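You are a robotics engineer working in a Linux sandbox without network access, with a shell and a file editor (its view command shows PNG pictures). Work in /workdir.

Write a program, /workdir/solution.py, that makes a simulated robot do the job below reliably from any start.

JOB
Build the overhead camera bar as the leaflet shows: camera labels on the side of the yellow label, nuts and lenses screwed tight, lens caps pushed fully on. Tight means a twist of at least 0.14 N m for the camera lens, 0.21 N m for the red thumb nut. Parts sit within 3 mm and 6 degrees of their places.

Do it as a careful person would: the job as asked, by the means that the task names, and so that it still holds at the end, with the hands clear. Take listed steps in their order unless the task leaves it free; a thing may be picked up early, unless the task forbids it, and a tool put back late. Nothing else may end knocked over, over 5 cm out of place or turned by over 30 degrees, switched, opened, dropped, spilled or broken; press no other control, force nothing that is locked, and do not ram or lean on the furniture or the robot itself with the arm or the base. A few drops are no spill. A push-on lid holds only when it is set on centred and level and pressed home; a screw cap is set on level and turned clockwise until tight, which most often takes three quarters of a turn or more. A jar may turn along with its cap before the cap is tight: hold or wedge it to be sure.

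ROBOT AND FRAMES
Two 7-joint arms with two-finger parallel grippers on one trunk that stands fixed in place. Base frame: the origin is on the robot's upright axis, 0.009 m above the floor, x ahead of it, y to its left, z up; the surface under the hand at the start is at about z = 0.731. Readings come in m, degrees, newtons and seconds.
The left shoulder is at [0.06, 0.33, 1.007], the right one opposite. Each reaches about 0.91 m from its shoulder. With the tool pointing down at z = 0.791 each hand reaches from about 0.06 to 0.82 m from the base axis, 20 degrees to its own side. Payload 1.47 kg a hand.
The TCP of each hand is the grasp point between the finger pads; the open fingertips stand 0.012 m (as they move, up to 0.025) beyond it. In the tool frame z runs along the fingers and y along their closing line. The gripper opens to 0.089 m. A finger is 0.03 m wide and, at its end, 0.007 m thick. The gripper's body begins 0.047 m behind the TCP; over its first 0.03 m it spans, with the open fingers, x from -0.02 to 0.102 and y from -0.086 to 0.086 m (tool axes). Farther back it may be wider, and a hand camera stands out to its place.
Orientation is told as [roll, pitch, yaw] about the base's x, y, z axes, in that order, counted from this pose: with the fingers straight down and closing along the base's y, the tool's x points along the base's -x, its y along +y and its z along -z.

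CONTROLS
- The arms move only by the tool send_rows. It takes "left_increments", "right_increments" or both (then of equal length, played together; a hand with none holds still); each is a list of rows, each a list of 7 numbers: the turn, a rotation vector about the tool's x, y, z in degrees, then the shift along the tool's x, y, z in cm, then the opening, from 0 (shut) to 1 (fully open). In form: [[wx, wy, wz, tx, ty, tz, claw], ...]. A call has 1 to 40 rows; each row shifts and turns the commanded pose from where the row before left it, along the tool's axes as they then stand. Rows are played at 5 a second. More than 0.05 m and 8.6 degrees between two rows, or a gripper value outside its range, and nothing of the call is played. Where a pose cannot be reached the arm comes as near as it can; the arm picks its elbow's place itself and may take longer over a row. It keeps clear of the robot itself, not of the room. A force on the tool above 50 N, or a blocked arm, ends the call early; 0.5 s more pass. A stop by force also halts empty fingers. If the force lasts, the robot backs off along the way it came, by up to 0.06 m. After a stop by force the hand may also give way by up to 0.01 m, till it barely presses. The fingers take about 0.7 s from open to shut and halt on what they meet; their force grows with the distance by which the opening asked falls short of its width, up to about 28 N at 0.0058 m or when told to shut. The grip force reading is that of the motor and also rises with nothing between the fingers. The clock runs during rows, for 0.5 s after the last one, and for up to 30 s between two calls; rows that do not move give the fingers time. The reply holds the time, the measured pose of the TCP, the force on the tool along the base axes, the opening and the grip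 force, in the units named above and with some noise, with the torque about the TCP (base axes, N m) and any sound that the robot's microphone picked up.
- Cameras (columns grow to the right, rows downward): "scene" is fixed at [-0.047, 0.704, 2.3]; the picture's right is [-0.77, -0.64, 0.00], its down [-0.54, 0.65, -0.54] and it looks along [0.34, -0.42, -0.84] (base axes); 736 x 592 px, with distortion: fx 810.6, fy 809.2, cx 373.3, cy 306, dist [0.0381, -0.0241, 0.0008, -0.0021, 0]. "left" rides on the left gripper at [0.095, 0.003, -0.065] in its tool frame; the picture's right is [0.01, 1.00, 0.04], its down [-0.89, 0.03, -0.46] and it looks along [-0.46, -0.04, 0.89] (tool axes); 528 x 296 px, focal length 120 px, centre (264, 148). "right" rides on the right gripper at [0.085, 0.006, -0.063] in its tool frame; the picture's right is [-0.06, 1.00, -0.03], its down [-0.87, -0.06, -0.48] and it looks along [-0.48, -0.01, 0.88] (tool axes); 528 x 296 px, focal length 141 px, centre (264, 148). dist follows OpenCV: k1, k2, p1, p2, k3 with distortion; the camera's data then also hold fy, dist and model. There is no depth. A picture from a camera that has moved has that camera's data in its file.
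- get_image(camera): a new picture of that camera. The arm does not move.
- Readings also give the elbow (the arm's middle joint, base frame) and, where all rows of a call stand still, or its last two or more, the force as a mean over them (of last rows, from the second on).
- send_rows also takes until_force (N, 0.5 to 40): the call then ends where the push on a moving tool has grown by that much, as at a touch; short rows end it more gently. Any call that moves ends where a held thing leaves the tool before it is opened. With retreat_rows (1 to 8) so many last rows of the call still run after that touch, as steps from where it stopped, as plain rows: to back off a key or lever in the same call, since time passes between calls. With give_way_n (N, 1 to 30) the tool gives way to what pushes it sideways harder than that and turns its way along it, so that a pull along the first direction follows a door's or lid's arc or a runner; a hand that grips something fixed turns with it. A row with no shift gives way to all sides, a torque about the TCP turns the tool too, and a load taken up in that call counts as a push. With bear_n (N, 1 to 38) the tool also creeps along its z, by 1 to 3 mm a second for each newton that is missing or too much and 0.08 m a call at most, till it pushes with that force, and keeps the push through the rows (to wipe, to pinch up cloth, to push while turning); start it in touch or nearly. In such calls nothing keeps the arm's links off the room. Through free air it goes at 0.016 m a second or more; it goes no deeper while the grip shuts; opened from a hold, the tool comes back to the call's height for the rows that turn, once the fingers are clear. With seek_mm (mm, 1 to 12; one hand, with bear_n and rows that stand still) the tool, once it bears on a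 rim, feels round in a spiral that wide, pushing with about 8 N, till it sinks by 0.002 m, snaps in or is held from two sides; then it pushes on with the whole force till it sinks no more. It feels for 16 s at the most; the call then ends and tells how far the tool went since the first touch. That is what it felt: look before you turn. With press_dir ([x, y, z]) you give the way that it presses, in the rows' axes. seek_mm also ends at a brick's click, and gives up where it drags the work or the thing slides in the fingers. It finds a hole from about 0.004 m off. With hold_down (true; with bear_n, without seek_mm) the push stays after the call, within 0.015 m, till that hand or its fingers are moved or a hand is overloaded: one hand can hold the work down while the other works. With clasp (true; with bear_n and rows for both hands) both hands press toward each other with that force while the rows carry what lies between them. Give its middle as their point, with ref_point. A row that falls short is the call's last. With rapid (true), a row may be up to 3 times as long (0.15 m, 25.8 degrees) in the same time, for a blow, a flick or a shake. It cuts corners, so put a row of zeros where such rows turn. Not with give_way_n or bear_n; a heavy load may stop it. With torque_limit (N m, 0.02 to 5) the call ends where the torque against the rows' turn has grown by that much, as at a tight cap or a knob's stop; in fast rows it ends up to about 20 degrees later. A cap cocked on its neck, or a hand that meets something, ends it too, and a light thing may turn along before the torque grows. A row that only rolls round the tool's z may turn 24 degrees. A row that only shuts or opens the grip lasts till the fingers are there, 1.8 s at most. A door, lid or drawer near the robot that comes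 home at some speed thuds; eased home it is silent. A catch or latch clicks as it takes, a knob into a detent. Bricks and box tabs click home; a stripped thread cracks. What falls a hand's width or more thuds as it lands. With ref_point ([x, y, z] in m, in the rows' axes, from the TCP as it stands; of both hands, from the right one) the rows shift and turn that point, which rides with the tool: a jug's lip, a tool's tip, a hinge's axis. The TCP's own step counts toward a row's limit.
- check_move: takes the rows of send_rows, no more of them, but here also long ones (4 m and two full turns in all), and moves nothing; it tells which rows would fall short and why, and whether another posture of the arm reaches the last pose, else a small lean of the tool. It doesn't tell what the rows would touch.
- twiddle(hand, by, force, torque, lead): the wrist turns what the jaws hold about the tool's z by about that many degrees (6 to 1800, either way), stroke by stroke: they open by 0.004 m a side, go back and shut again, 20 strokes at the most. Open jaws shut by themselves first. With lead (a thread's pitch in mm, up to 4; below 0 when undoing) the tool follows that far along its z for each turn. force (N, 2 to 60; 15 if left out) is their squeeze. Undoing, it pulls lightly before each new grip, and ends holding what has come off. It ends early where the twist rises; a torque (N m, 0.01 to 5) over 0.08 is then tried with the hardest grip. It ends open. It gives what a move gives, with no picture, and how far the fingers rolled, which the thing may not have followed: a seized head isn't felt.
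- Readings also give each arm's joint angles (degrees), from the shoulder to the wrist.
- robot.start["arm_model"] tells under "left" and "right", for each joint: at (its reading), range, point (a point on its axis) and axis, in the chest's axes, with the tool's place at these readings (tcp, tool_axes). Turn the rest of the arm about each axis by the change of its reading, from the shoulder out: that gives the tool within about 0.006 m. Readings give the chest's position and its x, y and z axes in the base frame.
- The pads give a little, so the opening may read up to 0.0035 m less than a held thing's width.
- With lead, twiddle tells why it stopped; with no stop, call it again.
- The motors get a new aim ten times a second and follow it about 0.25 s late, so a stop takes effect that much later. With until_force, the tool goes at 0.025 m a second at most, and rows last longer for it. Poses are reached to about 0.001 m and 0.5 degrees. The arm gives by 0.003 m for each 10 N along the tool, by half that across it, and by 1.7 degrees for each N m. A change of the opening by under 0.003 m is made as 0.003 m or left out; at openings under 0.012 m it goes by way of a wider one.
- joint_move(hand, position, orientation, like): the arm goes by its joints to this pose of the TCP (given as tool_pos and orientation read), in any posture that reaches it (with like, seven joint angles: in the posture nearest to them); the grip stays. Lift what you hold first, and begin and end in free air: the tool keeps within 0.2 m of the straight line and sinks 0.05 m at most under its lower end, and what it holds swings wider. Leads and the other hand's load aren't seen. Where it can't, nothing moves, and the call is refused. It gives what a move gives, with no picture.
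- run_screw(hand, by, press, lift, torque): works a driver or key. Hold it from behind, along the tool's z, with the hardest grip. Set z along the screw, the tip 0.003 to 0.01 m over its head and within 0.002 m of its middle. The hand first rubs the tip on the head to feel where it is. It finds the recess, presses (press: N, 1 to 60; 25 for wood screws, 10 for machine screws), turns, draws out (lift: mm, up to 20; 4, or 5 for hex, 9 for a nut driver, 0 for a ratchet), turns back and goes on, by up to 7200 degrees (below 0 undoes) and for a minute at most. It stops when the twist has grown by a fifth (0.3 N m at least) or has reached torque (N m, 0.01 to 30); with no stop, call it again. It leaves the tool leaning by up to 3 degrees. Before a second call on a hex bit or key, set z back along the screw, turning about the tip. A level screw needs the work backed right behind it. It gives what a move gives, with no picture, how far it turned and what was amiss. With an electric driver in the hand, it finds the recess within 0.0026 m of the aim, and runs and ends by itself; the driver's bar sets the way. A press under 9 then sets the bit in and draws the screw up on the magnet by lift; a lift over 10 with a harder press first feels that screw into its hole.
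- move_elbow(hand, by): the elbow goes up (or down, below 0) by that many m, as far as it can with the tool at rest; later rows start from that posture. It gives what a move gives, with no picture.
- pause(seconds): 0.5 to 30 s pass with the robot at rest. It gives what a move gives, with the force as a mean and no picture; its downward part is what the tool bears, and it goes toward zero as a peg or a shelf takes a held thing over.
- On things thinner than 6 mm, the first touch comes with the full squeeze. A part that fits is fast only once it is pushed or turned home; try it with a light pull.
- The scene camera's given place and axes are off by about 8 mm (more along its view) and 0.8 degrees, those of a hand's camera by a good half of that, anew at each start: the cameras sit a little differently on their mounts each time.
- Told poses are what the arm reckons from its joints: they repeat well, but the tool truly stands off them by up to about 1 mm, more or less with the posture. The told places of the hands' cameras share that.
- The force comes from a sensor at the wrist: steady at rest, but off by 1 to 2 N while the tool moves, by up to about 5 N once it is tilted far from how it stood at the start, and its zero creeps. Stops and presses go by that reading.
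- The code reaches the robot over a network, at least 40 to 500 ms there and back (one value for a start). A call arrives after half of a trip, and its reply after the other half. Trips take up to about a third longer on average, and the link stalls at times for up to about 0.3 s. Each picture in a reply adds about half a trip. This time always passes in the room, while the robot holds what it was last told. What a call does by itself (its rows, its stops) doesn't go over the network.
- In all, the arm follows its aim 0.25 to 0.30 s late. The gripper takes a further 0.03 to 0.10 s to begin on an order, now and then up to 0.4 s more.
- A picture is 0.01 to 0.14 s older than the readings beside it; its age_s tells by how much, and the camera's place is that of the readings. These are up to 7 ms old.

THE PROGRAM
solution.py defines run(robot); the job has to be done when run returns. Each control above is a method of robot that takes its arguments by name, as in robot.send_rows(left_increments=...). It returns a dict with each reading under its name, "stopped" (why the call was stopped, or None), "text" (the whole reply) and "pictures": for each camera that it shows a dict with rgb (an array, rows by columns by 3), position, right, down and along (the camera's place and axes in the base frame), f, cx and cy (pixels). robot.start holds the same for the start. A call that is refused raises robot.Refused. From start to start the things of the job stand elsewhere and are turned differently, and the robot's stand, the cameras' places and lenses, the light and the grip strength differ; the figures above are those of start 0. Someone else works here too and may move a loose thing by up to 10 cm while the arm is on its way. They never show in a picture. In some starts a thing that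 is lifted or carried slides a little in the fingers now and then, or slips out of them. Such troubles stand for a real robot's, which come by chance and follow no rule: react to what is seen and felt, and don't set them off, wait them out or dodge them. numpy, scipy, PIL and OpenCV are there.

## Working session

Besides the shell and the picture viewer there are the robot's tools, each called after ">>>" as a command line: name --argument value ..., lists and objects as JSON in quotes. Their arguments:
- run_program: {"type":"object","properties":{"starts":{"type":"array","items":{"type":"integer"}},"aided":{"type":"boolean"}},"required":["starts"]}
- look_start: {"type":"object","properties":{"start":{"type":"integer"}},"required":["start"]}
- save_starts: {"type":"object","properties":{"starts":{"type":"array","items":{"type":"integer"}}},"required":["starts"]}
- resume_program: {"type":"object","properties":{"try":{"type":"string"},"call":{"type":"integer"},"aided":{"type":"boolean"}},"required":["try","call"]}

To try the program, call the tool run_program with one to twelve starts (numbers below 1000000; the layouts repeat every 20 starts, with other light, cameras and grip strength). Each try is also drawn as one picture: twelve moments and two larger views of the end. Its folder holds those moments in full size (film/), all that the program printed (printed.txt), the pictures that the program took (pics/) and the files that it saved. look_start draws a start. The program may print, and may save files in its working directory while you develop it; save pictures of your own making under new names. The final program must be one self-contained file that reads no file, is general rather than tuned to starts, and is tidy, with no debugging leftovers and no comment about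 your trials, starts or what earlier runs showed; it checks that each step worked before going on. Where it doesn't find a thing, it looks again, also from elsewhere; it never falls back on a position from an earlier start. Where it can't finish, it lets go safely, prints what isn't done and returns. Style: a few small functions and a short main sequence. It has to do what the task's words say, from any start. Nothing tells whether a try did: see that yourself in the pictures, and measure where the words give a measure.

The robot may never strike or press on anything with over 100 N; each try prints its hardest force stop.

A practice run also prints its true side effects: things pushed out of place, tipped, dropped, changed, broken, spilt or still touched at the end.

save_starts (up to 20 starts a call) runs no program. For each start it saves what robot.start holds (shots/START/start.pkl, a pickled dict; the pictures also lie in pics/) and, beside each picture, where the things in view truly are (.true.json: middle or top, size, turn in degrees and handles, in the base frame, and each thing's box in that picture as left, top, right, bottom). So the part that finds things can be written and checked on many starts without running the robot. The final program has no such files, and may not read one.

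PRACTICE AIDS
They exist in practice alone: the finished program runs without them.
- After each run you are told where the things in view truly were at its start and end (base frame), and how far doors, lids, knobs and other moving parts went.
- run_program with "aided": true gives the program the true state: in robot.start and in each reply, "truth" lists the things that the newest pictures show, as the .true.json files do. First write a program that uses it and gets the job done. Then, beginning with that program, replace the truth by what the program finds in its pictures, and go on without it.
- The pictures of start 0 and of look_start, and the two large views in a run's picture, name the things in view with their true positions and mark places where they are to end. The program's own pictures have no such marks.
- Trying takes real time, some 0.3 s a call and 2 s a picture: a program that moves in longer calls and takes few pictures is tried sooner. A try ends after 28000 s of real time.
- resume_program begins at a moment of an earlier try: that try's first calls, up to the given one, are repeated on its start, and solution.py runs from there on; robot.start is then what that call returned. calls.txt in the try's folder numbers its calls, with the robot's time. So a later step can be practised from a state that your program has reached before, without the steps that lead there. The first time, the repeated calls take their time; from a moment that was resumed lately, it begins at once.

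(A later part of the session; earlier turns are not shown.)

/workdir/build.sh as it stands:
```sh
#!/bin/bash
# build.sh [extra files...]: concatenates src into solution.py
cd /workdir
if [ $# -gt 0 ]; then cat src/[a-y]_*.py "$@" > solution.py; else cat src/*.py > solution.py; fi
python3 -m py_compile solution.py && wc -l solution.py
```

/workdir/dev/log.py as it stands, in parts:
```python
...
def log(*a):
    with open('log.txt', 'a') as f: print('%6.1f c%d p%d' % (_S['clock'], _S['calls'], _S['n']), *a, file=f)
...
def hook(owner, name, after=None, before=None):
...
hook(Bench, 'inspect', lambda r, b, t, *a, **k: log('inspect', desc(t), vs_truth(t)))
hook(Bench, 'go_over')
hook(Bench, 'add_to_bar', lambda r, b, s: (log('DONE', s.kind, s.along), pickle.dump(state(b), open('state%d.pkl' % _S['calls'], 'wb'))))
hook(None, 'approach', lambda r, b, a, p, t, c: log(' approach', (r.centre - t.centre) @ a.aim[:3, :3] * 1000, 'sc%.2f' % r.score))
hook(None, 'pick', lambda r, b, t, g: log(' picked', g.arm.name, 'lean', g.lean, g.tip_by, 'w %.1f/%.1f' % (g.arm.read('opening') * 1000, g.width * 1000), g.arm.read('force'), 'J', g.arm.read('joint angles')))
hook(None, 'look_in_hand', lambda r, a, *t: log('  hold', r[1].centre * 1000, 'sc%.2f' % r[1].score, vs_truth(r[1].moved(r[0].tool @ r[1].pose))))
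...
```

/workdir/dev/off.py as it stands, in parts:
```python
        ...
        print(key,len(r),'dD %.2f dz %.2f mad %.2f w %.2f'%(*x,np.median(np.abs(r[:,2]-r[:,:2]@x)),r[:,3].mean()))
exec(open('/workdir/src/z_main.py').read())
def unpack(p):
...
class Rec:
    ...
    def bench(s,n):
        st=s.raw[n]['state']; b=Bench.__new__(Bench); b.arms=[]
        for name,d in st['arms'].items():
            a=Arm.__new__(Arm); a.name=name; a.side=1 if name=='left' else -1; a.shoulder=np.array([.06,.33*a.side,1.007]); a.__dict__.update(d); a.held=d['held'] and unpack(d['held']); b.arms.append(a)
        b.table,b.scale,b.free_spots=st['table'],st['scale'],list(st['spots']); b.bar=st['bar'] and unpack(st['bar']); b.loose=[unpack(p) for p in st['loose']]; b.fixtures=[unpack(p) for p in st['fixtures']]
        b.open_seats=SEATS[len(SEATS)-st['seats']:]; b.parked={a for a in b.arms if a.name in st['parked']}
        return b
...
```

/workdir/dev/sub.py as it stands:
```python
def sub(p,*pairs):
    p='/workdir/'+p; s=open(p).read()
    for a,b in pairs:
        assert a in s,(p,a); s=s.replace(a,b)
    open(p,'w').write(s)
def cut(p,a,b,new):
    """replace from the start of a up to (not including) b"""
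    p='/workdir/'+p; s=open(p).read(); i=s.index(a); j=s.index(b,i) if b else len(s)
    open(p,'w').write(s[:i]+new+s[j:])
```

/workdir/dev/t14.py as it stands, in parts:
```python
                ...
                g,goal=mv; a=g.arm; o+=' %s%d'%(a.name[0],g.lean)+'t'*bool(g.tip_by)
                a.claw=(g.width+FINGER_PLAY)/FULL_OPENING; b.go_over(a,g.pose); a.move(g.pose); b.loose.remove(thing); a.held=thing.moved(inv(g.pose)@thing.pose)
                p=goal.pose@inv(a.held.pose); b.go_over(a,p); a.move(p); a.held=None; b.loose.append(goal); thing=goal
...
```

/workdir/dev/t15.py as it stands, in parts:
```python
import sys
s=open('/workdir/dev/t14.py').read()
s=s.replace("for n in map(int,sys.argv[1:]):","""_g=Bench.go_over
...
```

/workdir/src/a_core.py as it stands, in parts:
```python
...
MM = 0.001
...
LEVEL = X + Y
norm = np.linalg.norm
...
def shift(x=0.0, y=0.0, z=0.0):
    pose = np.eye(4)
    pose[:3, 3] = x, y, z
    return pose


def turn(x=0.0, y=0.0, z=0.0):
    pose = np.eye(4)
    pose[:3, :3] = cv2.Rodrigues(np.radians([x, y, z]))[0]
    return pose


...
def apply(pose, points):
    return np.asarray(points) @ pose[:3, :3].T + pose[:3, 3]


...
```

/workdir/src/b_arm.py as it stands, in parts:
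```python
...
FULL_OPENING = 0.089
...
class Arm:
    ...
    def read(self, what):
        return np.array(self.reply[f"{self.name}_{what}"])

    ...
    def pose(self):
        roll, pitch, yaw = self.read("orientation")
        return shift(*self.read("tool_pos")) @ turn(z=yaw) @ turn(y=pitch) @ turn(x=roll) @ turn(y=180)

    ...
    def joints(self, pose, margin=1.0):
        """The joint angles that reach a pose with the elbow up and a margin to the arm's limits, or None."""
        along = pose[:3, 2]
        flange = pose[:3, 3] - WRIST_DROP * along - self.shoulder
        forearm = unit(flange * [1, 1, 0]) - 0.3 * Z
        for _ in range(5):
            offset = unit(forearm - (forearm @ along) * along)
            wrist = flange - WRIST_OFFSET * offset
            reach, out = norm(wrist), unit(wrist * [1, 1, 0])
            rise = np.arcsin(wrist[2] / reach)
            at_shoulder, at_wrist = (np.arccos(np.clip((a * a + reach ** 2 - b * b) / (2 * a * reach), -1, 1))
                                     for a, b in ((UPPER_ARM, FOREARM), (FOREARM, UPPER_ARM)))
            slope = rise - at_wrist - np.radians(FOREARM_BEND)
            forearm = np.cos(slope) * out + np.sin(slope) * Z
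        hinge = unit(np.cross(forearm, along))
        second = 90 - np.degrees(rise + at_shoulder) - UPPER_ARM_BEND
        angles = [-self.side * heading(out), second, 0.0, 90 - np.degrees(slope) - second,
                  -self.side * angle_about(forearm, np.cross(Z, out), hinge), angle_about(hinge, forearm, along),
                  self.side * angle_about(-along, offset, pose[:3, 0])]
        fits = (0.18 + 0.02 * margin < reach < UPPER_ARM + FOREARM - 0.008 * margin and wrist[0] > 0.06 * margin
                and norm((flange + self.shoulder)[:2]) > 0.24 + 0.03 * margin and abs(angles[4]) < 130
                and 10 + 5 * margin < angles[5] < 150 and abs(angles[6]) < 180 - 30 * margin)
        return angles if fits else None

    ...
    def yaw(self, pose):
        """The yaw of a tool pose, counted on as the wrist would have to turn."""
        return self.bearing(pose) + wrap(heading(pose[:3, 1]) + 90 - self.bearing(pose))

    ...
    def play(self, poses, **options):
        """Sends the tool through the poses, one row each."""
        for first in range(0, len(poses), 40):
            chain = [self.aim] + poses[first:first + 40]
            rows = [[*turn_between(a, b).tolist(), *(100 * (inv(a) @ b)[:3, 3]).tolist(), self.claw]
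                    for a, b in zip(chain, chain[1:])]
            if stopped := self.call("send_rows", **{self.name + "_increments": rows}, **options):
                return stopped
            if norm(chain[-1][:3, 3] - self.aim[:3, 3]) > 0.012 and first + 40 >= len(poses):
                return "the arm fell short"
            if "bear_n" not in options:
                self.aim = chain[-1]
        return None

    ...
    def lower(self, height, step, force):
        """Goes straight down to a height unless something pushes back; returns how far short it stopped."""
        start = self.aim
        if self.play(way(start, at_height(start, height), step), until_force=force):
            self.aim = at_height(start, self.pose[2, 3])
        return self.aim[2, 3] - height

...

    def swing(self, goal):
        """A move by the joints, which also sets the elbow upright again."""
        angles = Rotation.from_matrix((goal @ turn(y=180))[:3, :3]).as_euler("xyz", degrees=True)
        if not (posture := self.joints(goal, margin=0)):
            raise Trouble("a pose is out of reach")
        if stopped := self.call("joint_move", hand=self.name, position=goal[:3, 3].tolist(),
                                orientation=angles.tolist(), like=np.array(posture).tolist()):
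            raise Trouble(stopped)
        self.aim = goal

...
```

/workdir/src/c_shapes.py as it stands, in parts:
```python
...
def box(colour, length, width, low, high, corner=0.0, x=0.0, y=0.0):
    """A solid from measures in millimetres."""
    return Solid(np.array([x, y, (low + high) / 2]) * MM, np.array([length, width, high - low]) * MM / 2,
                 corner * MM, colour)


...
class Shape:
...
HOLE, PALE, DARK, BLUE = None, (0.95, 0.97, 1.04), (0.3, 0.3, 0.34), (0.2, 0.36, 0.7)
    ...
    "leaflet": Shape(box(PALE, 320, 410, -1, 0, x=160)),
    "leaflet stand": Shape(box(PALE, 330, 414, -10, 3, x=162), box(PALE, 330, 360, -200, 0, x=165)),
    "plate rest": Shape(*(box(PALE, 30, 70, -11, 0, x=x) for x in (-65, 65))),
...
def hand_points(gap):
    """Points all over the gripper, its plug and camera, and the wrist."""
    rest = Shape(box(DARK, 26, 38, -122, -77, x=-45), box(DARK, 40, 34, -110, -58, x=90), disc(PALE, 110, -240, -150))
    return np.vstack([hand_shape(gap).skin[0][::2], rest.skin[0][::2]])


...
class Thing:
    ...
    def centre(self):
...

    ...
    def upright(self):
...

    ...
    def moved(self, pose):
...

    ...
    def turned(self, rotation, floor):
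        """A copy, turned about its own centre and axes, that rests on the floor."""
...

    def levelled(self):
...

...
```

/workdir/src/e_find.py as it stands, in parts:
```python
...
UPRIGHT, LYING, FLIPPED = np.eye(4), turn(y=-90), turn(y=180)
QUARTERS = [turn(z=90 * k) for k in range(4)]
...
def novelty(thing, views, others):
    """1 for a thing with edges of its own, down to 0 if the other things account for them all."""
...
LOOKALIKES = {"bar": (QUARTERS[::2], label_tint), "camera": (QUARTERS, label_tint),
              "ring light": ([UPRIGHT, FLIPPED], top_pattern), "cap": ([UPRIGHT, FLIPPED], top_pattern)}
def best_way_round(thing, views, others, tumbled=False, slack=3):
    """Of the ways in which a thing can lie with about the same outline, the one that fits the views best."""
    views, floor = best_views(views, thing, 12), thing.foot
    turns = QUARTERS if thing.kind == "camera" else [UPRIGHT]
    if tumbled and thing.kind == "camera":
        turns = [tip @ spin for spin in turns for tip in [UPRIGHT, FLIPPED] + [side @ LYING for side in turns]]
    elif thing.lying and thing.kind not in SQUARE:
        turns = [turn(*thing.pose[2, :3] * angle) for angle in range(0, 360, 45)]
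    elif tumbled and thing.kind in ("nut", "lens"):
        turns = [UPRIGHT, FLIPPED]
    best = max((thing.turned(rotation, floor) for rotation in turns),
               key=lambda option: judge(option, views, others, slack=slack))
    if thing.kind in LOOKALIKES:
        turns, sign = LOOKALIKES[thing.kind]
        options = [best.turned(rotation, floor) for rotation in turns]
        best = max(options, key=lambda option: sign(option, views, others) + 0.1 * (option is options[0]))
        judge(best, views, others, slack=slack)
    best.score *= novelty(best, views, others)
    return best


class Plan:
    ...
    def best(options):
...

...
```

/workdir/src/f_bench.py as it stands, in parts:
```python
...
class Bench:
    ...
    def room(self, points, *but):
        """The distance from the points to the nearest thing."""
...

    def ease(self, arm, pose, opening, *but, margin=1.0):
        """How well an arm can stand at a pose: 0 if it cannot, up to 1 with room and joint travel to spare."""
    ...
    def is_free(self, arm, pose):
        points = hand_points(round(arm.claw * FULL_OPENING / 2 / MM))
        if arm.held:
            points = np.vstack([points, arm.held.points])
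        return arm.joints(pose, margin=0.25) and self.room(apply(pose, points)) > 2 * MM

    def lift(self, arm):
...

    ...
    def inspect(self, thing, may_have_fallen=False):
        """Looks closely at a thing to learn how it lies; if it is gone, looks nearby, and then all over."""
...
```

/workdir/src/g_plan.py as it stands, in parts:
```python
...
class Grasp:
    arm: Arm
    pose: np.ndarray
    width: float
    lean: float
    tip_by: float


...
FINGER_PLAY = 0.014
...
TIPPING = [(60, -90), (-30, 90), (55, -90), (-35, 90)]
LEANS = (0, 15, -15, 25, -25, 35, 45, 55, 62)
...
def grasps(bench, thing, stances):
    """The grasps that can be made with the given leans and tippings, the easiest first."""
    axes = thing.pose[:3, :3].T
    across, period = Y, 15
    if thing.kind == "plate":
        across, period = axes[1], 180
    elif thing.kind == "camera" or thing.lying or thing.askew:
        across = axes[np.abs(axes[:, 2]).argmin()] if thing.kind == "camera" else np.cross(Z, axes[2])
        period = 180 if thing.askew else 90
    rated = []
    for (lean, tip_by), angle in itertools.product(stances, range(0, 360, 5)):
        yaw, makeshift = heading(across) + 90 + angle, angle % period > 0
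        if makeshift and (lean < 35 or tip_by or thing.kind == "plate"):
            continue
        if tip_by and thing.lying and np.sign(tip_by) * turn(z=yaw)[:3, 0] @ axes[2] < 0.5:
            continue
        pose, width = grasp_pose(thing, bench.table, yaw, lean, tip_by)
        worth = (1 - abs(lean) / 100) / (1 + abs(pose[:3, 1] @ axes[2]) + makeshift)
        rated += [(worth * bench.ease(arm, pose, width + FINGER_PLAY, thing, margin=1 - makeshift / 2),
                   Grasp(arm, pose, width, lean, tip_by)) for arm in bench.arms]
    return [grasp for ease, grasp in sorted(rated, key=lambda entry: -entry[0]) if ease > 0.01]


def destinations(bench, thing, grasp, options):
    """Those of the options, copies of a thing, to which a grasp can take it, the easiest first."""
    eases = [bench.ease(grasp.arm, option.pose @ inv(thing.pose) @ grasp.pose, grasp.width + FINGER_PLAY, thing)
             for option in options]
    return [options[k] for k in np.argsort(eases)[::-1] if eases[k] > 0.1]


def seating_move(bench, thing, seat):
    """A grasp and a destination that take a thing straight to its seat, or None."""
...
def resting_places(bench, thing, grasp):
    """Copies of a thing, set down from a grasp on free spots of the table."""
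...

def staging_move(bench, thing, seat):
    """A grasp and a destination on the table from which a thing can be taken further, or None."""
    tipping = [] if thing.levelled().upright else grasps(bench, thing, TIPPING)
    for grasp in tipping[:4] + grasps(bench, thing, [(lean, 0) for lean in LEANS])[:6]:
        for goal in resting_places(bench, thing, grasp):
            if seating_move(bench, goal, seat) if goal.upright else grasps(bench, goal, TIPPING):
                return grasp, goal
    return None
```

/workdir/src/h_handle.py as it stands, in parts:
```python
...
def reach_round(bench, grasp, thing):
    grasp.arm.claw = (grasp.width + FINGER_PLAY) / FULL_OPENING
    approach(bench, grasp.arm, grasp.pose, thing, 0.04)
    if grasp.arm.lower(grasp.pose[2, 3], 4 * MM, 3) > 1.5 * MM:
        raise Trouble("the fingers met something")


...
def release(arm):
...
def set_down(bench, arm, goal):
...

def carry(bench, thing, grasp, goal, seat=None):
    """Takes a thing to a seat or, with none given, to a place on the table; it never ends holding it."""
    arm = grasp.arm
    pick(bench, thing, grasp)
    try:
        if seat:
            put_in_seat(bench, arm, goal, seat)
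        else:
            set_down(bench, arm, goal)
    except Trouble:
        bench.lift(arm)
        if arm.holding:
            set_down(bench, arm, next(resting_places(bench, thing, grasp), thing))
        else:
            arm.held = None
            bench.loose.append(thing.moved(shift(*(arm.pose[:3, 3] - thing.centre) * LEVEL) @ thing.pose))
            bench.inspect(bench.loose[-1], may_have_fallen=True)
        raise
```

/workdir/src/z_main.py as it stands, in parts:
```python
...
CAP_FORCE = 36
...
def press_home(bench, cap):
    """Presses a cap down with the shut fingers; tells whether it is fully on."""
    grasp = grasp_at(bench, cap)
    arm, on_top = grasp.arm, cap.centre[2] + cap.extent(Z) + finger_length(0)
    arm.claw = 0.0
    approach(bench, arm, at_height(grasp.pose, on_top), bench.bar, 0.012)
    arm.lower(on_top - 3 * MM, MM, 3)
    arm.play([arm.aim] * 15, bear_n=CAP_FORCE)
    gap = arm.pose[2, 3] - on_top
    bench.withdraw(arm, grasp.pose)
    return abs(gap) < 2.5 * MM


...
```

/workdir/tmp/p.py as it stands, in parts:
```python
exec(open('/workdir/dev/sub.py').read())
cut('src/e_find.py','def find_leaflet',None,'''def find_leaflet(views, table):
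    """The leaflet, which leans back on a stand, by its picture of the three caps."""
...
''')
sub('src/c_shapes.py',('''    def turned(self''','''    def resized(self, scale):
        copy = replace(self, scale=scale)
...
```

```bash
cd /workdir && cat > tmp/ed.py <<'E'
exec(open('/workdir/dev/sub.py').read())
sub('src/b_arm.py',
('''                and norm((flange + self.shoulder)[:2]) > 0.24 + 0.03 * margin and abs(angles[4]) < 130
                and 10 + 5 * margin < angles[5] < 150 and abs(angles[6]) < 180 - 30 * margin)''',
'''                and norm((flange + self.shoulder)[:2]) > 0.24 + 0.03 * margin and angles[0] < 68 - 8 * margin
                and abs(angles[4]) < 130 and 10 + 5 * margin < angles[5] < 150 and abs(angles[6]) < 180 - 30 * margin)'''),
('''                return "the arm fell short"
''','''                self.swing(self.pose, self.read("joint angles").tolist())
                return "the arm fell short"
'''),
('''    def swing(self, goal):
        """A move by the joints, which also sets the elbow upright again."""''','''    def swing(self, goal, posture=None):
        """A move by the joints, which sets the commanded pose anew and, with no posture given, the elbow upright."""'''),
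('(posture := self.joints(goal, margin=0))','(posture := posture or self.joints(goal, margin=0))'))
sub('src/c_shapes.py',('Shape(box(PALE, 330, 414, -10, 3, x=162), box(PALE, 330, 360, -200, 0, x=165))','Shape(box(PALE, 330, 412, -200, 3, x=162))'))
sub('src/e_find.py',
('''    turns = QUARTERS if thing.kind == "camera" else [UPRIGHT]
''','''    alike, sign = LOOKALIKES.get(thing.kind, ([UPRIGHT], None))
    turns = alike
'''),
('''    if thing.kind in LOOKALIKES:
        turns, sign = LOOKALIKES[thing.kind]
        options = [best.turned(rotation, floor) for rotation in turns]
''','''    score = best.score
    if sign:
        options = [best.turned(rotation, floor) for rotation in alike]
'''),
('    best.score *= novelty(best, views, others)\n','    best.score = max(score, best.score) * novelty(best, views, others)\n'))
sub('src/g_plan.py',
('''    width: float
    lean: float
''','''    width: float
    opening: float
'''),
('''        worth = (1 - abs(lean) / 100) / (1 + abs(pose[:3, 1] @ axes[2]) + makeshift)
        rated += [(worth * bench.ease(arm, pose, width + FINGER_PLAY, thing, margin=1 - makeshift / 2),
                   Grasp(arm, pose, width, lean, tip_by)) for arm in bench.arms]
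''','''        pose, opening = shift(*-4 * MM * makeshift * turn(z=yaw)[:3, 0]) @ pose, width + FINGER_PLAY / (1 + makeshift)
        worth = (1 - abs(lean) / 100) / (1 + abs(pose[:3, 1] @ axes[2]) + 2 * makeshift)
        rated += [(worth * bench.ease(arm, pose, opening, thing, margin=1 / (1 + makeshift)),
                   Grasp(arm, pose, width, opening, tip_by)) for arm in bench.arms]
'''),
('''    """The grasps that can be made with the given leans and tippings, the easiest first."""''',
'''    """The grasps that can be made with the given leans and tippings, the easiest first.

    For far and tight places there are makeshift ones: at any yaw, with the very fingertips and with little play.
    """'''),
('grasp.width + FINGER_PLAY, thing)\n             for option','grasp.opening, thing)\n             for option'))
s=open('src/g_plan.py').read()
s=s[:s.index('def staging_move')]+'''def tipping_move(bench, thing, seat):
    """A grasp and a destination on the table that turn a thing a quarter nearer to upright, or None."""
    for grasp in grasps(bench, thing, TIPPING):
        for goal in resting_places(bench, thing, grasp):
            if seating_move(bench, goal, seat) if goal.upright else grasps(bench, goal, TIPPING):
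                return grasp, goal
    return None


def staging_move(bench, thing, seat):
    """A grasp and a destination on the table from which a thing can be taken further, or None."""
    if not thing.levelled().upright and (move := tipping_move(bench, thing, seat)):
        return move
    for grasp in grasps(bench, thing, [(lean, 0) for lean in LEANS])[:8]:
        for goal in resting_places(bench, thing, grasp):
            if (seating_move if goal.upright else tipping_move)(bench, goal, seat):
                return grasp, goal
    return None


'''
open('src/g_plan.py','w').write(s)
sub('src/h_handle.py',
('(grasp.width + FINGER_PLAY) / FULL_OPENING','grasp.opening / FULL_OPENING'),
('''def carry(''','''def free_hand(bench, thing, grasp):
    """After trouble on the way, sets the held thing down wherever it can be, or finds where it fell."""
    arm = grasp.arm
    for goal in 2 * [next(resting_places(bench, thing, grasp), thing), thing]:
        with contextlib.suppress(Trouble):
            if arm.holding:
                return set_down(bench, arm, goal)
    if arm.holding:
        arm.lower(bench.table, 4 * MM, 3)
    release(arm)
    bench.loose.append(thing.moved(shift(*(arm.pose[:3, 3] - thing.centre) * LEVEL) @ thing.pose))
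    return bench.inspect(bench.loose[-1], may_have_fallen=True)


def carry('''),
('''        bench.lift(arm)
        if arm.holding:
            set_down(bench, arm, next(resting_places(bench, thing, grasp), thing))
        else:
            arm.held = None
            bench.loose.append(thing.moved(shift(*(arm.pose[:3, 3] - thing.centre) * LEVEL) @ thing.pose))
            bench.inspect(bench.loose[-1], may_have_fallen=True)
        raise''','''        free_hand(bench, thing, grasp)
        raise'''))
sub('src/z_main.py',('bear_n=CAP_FORCE)','bear_n=CAP_FORCE, give_way_n=3)'))
sub('dev/log.py',("'lean', g.lean,","'lean %.0f' % np.degrees(np.arcsin(g.pose[2, 0])),"))
sub('dev/t14.py',("g.lean)","round(np.degrees(np.arcsin(g.pose[2, 0]))))"),("(g.width+FINGER_PLAY)","g.opening"))
E
python3 tmp/ed.py; cat > tmp/t.py <<'E'
exec(open('/workdir/dev/off.py').read())
for run,n in (('026_start105',48),('026_start106',79),('026_start119',48)):
    b=Rec(run).bench(n)
    for t in b.loose:
        if t.centre[0]<.8: continue
        t0=time.time(); gs=grasps(b,t,[(l,0) for l in LEANS])
        print(run,t.kind,t.centre,'%.3f'%b.room(t.points,t),[(g.arm.name[0],round(np.degrees(np.arcsin(g.pose[2, 0]))),round(g.arm.yaw(g.pose)),'%.3f'%b.room(apply(g.pose,hand_points(round(g.opening*500))),t)) for g in gs[:6]],'%.1f'%(time.time()-t0))
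E
python3 tmp/t.py; dev/par.sh dev/t15.py $(seq 0 19) | cut -c1-250
```

```text
026_start105 camera [0.8903 0.223  0.7554] 0.045 [('l', 35, -34, '0.026'), ('l', 35, -29, '0.022'), ('l', 35, -24, '0.018'), ('l', 45, -44, '0.033'), ('l', 45, -39, '0.032'), ('l', 35, -19, '0.014')] 0.3
026_start105 nut [ 0.871  -0.2664  0.7428] 0.017 [('r', 55, 55, '0.004'), ('r', 62, 55, '0.005'), ('r', 55, 50, '0.003'), ('r', 62, 50, '0.004'), ('r', 45, 50, '0.002'), ('r', 62, 40, '0.003')] 0.3
026_start106 cap [ 0.9067 -0.3173  0.7401] 0.017 [('r', 55, 40, '0.004'), ('r', 62, 40, '0.005'), ('r', 55, 35, '0.003'), ('r', 62, 35, '0.004')] 0.3
026_start119 cap [ 0.8223 -0.5748  0.7402] 0.060 [('r', 25, 0, '0.060'), ('r', 25, -30, '0.059'), ('r', 25, -15, '0.060'), ('r', 35, -60, '0.047'), ('r', 35, 15, '0.048'), ('r', 45, 30, '0.039')] 0.3
026_start119 ring light [ 0.8188 -0.2648  0.7412] 0.046 [('r', 15, 0, '0.039'), ('r', 15, 15, '0.042'), ('r', 15, -15, '0.030'), ('r', 15, 30, '0.035'), ('r', 25, 45, '0.026'), ('r', 25, -45, '0.020')] 0.4
026_start119 spacer [0.9036 0.2312 0.7492] 0.027 [('l', 45, -30, '0.004'), ('l', 45, -35, '0.008'), ('l', 55, -40, '0.010'), ('l', 55, -30, '0.004'), ('l', 62, -40, '0.010'), ('l', 55, -35, '0.010')] 0.3
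0 6s sim 850 cam l0|cam l0|cam l0 r0|spa r0|spa l0|pla l15|len l-30t r0|len l15 l-30t r0|len l-30t r0|rin r0|rin r0|rin(v2) r35 r0|cap r0|cap r0|cap r0
1 6s sim 844 cam l0|cam l0|cam l0|spa l0|spa l0|pla l15|len l-30t l0|len l0 l-35t l0|len l-35t l0|rin l0|rin l15 l0|rin r0|cap l0|cap r0|cap r15 l0
2 7s sim 816 cam l15 l0|cam l0|cam l0|spa l0|spa l0|pla r-25|len l-35t l0|len l-30t l0|len l-30t r0|rin r0 l0|rin l0|rin r0|cap r0 l0|cap r0|cap r0
3 5s sim 776 cam l0|cam l0|cam l0|spa l0|spa l15 r0|pla r0|len l-30t l0|len l-35t l0|len l-35t l0|rin l0|rin r0|rin r0|cap l0|cap r0|cap r0
4 7s sim 831 cam l0|cam l15 l0|cam l0|spa(v2) l25 l0|spa l0|pla r0|len r0 l-30t l0|len l25 l-30t l0|len l-35t l0|rin l0|rin r0|rin r0|cap l0|cap r0|cap r0
5 6s sim 829 cam l0|cam l0|cam(v1) l45 r0|spa l0|spa l0|pla l0|len(v2) l15 l-30t l0|len l-30t l0|len l-35t l0|rin(v2) r15 l0|rin r0|rin r0|cap l0|cap r0|cap r0
6 6s sim 925 cam l0|cam l15 l0|cam l15 r0|spa l0|spa r0|pla r0|len l-30t l0|len l-30t r0|len l-30t r0|rin r0|rin r0|rin r15 r0|cap r0|cap r0|cap(v2) r55 r0
7 8s sim 959 cam r15 r0|cam(v2) l15 r0|cam(v2) l0 r0|spa(v2) r25 r0|spa l0 r0|pla r-15|len r-30t r0|len l0 l-30t r0|len l-30t r0|rin r15 r0|rin r0|rin r0|cap r0|cap r0|cap r0
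8 8s sim 940 cam(v2) r25 r0|cam r0|cam l0 r0|spa(v2) l15 r0|spa l0 r0|pla r0|len(v2) l0 l-30t l0|len l-30t r0|len l-15 r-30t r0|rin r0|rin r0|rin r15 r0|cap r0|cap r0|cap r0
9 6s sim 897 cam l0|cam l0 r0|cam l15 r0|spa r15 l0|spa r0|pla(v2) r35|len(v2) l-30t r0|len l-30t r0|len l-30t r0|rin r0|rin r0|rin r0|cap l0|cap r0|cap r15 r0
10 7s sim 884 cam l0|cam l0|cam l0|spa l15 l0|spa l0|pla l15|len l-30t l0|len l0 l-30t l0|len l-30t r0|rin r25 l0|rin r0 l0|rin r0|cap l0|cap r0 l0|cap r0
11 9s sim 931 cam l0|cam l25 l0|cam l15 r0|spa l0|spa l0|pla l15|len l0 l-30t l0|len l-30t l0|len(v2) l-30t r0|rin l0|rin r0 l0|rin r0|cap r15 l0|cap l0|cap(v2) r25 l0
12 8s sim 903 cam r0|cam l0|cam l15 l0|spa r15 l0|spa l0|pla l0|len l-30t l0|len l-15 r-30t r0|len l-30t l0|rin l0|rin r0|rin r0 l0|cap(v2) r0|cap r0|cap r-15 l0
13 8s sim 924 cam l0|cam r0|cam l0 r0|spa r0|spa(v2) l25 l0|pla l35|len l0 l-30t l0|len r-30t r0|len r-30t r0|rin l0|rin r0|rin(v2) r35 r0|cap l15 l0|cap r0|cap r0
14 5s sim 836 cam r0|cam r0|cam l0|spa l0|spa l0|pla r0|len(v2) r-35t l0|len(v2) l25 l-30t r0|len l-30t r0|rin r0|rin r0|rin r0|cap r15 l0|cap r0|cap r0
15 5s sim 796 cam l0|cam l15 r0|cam l0|spa l0|spa l0|pla r0|len l-30t r0|len l-30t l0|len l-30t l0|rin r0|rin r0|rin r15 l0|cap r0|cap r0|cap r0
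16 7s sim 910 cam l0|cam(v2) l15 r0|cam r0|spa r0|spa l0|pla r0|len l0 l-30t l0|len l0 l-30t r0|len(v2) l25 r-30t r0|rin l0|rin r0|rin r0|cap r0 l0|cap r0|cap r0
17 9s sim 961 cam(v2) r25 r0|cam l0|cam l0|spa l0|spa l0|pla r0|len l0 l-30t l0|len l0 r-30t r0|len l25 r-30t l0|rin r0|rin r0|rin r0 l0|cap l0|cap l0|cap r-15 l0
18 8s sim 901 cam l0|cam l0|cam l15 r0|spa l0|spa l0|pla r0|len r0 l-30t l0|len l-35t l0|len r25 l-35t l0|rin r0|rin r0|rin r25 r0|cap r0|cap r0|cap r0
19 7s sim 914 cam r0|cam l0 r0|cam l0|spa l0 r0|spa(v1) l45 r0|pla l25|len r-30t r0|len l-30t r0|len l-30t l0|rin r15 r0|rin r0|rin r0|cap r0|cap r0|cap(v2) r25 r0
```

```bash
cd /workdir && sed -i 's/return arm.joints(pose, margin=0.25) and self.room(apply(pose, points)) > 2 \* MM/return arm.joints(pose, margin=0.25) and self.room(apply(pose, points)) > 0/' src/f_bench.py && cat > tmp/ed.py <<'E'
exec(open('/workdir/dev/sub.py').read())
sub('dev/log.py',("hook(Bench, 'go_over')\n","hook(Bench, 'go_over')\nhook(Arm, 'move', lambda r, a, *k: norm((a.pose - a.aim)[:3, 3]) > .003 and log('  LAG', (a.pose - a.aim)[:3, 3] * 1000, a.read('joint angles')))\n"))
E
python3 tmp/ed.py; ./build.sh src/z_main.py dev/log.py
```

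```text
1515 solution.py
```

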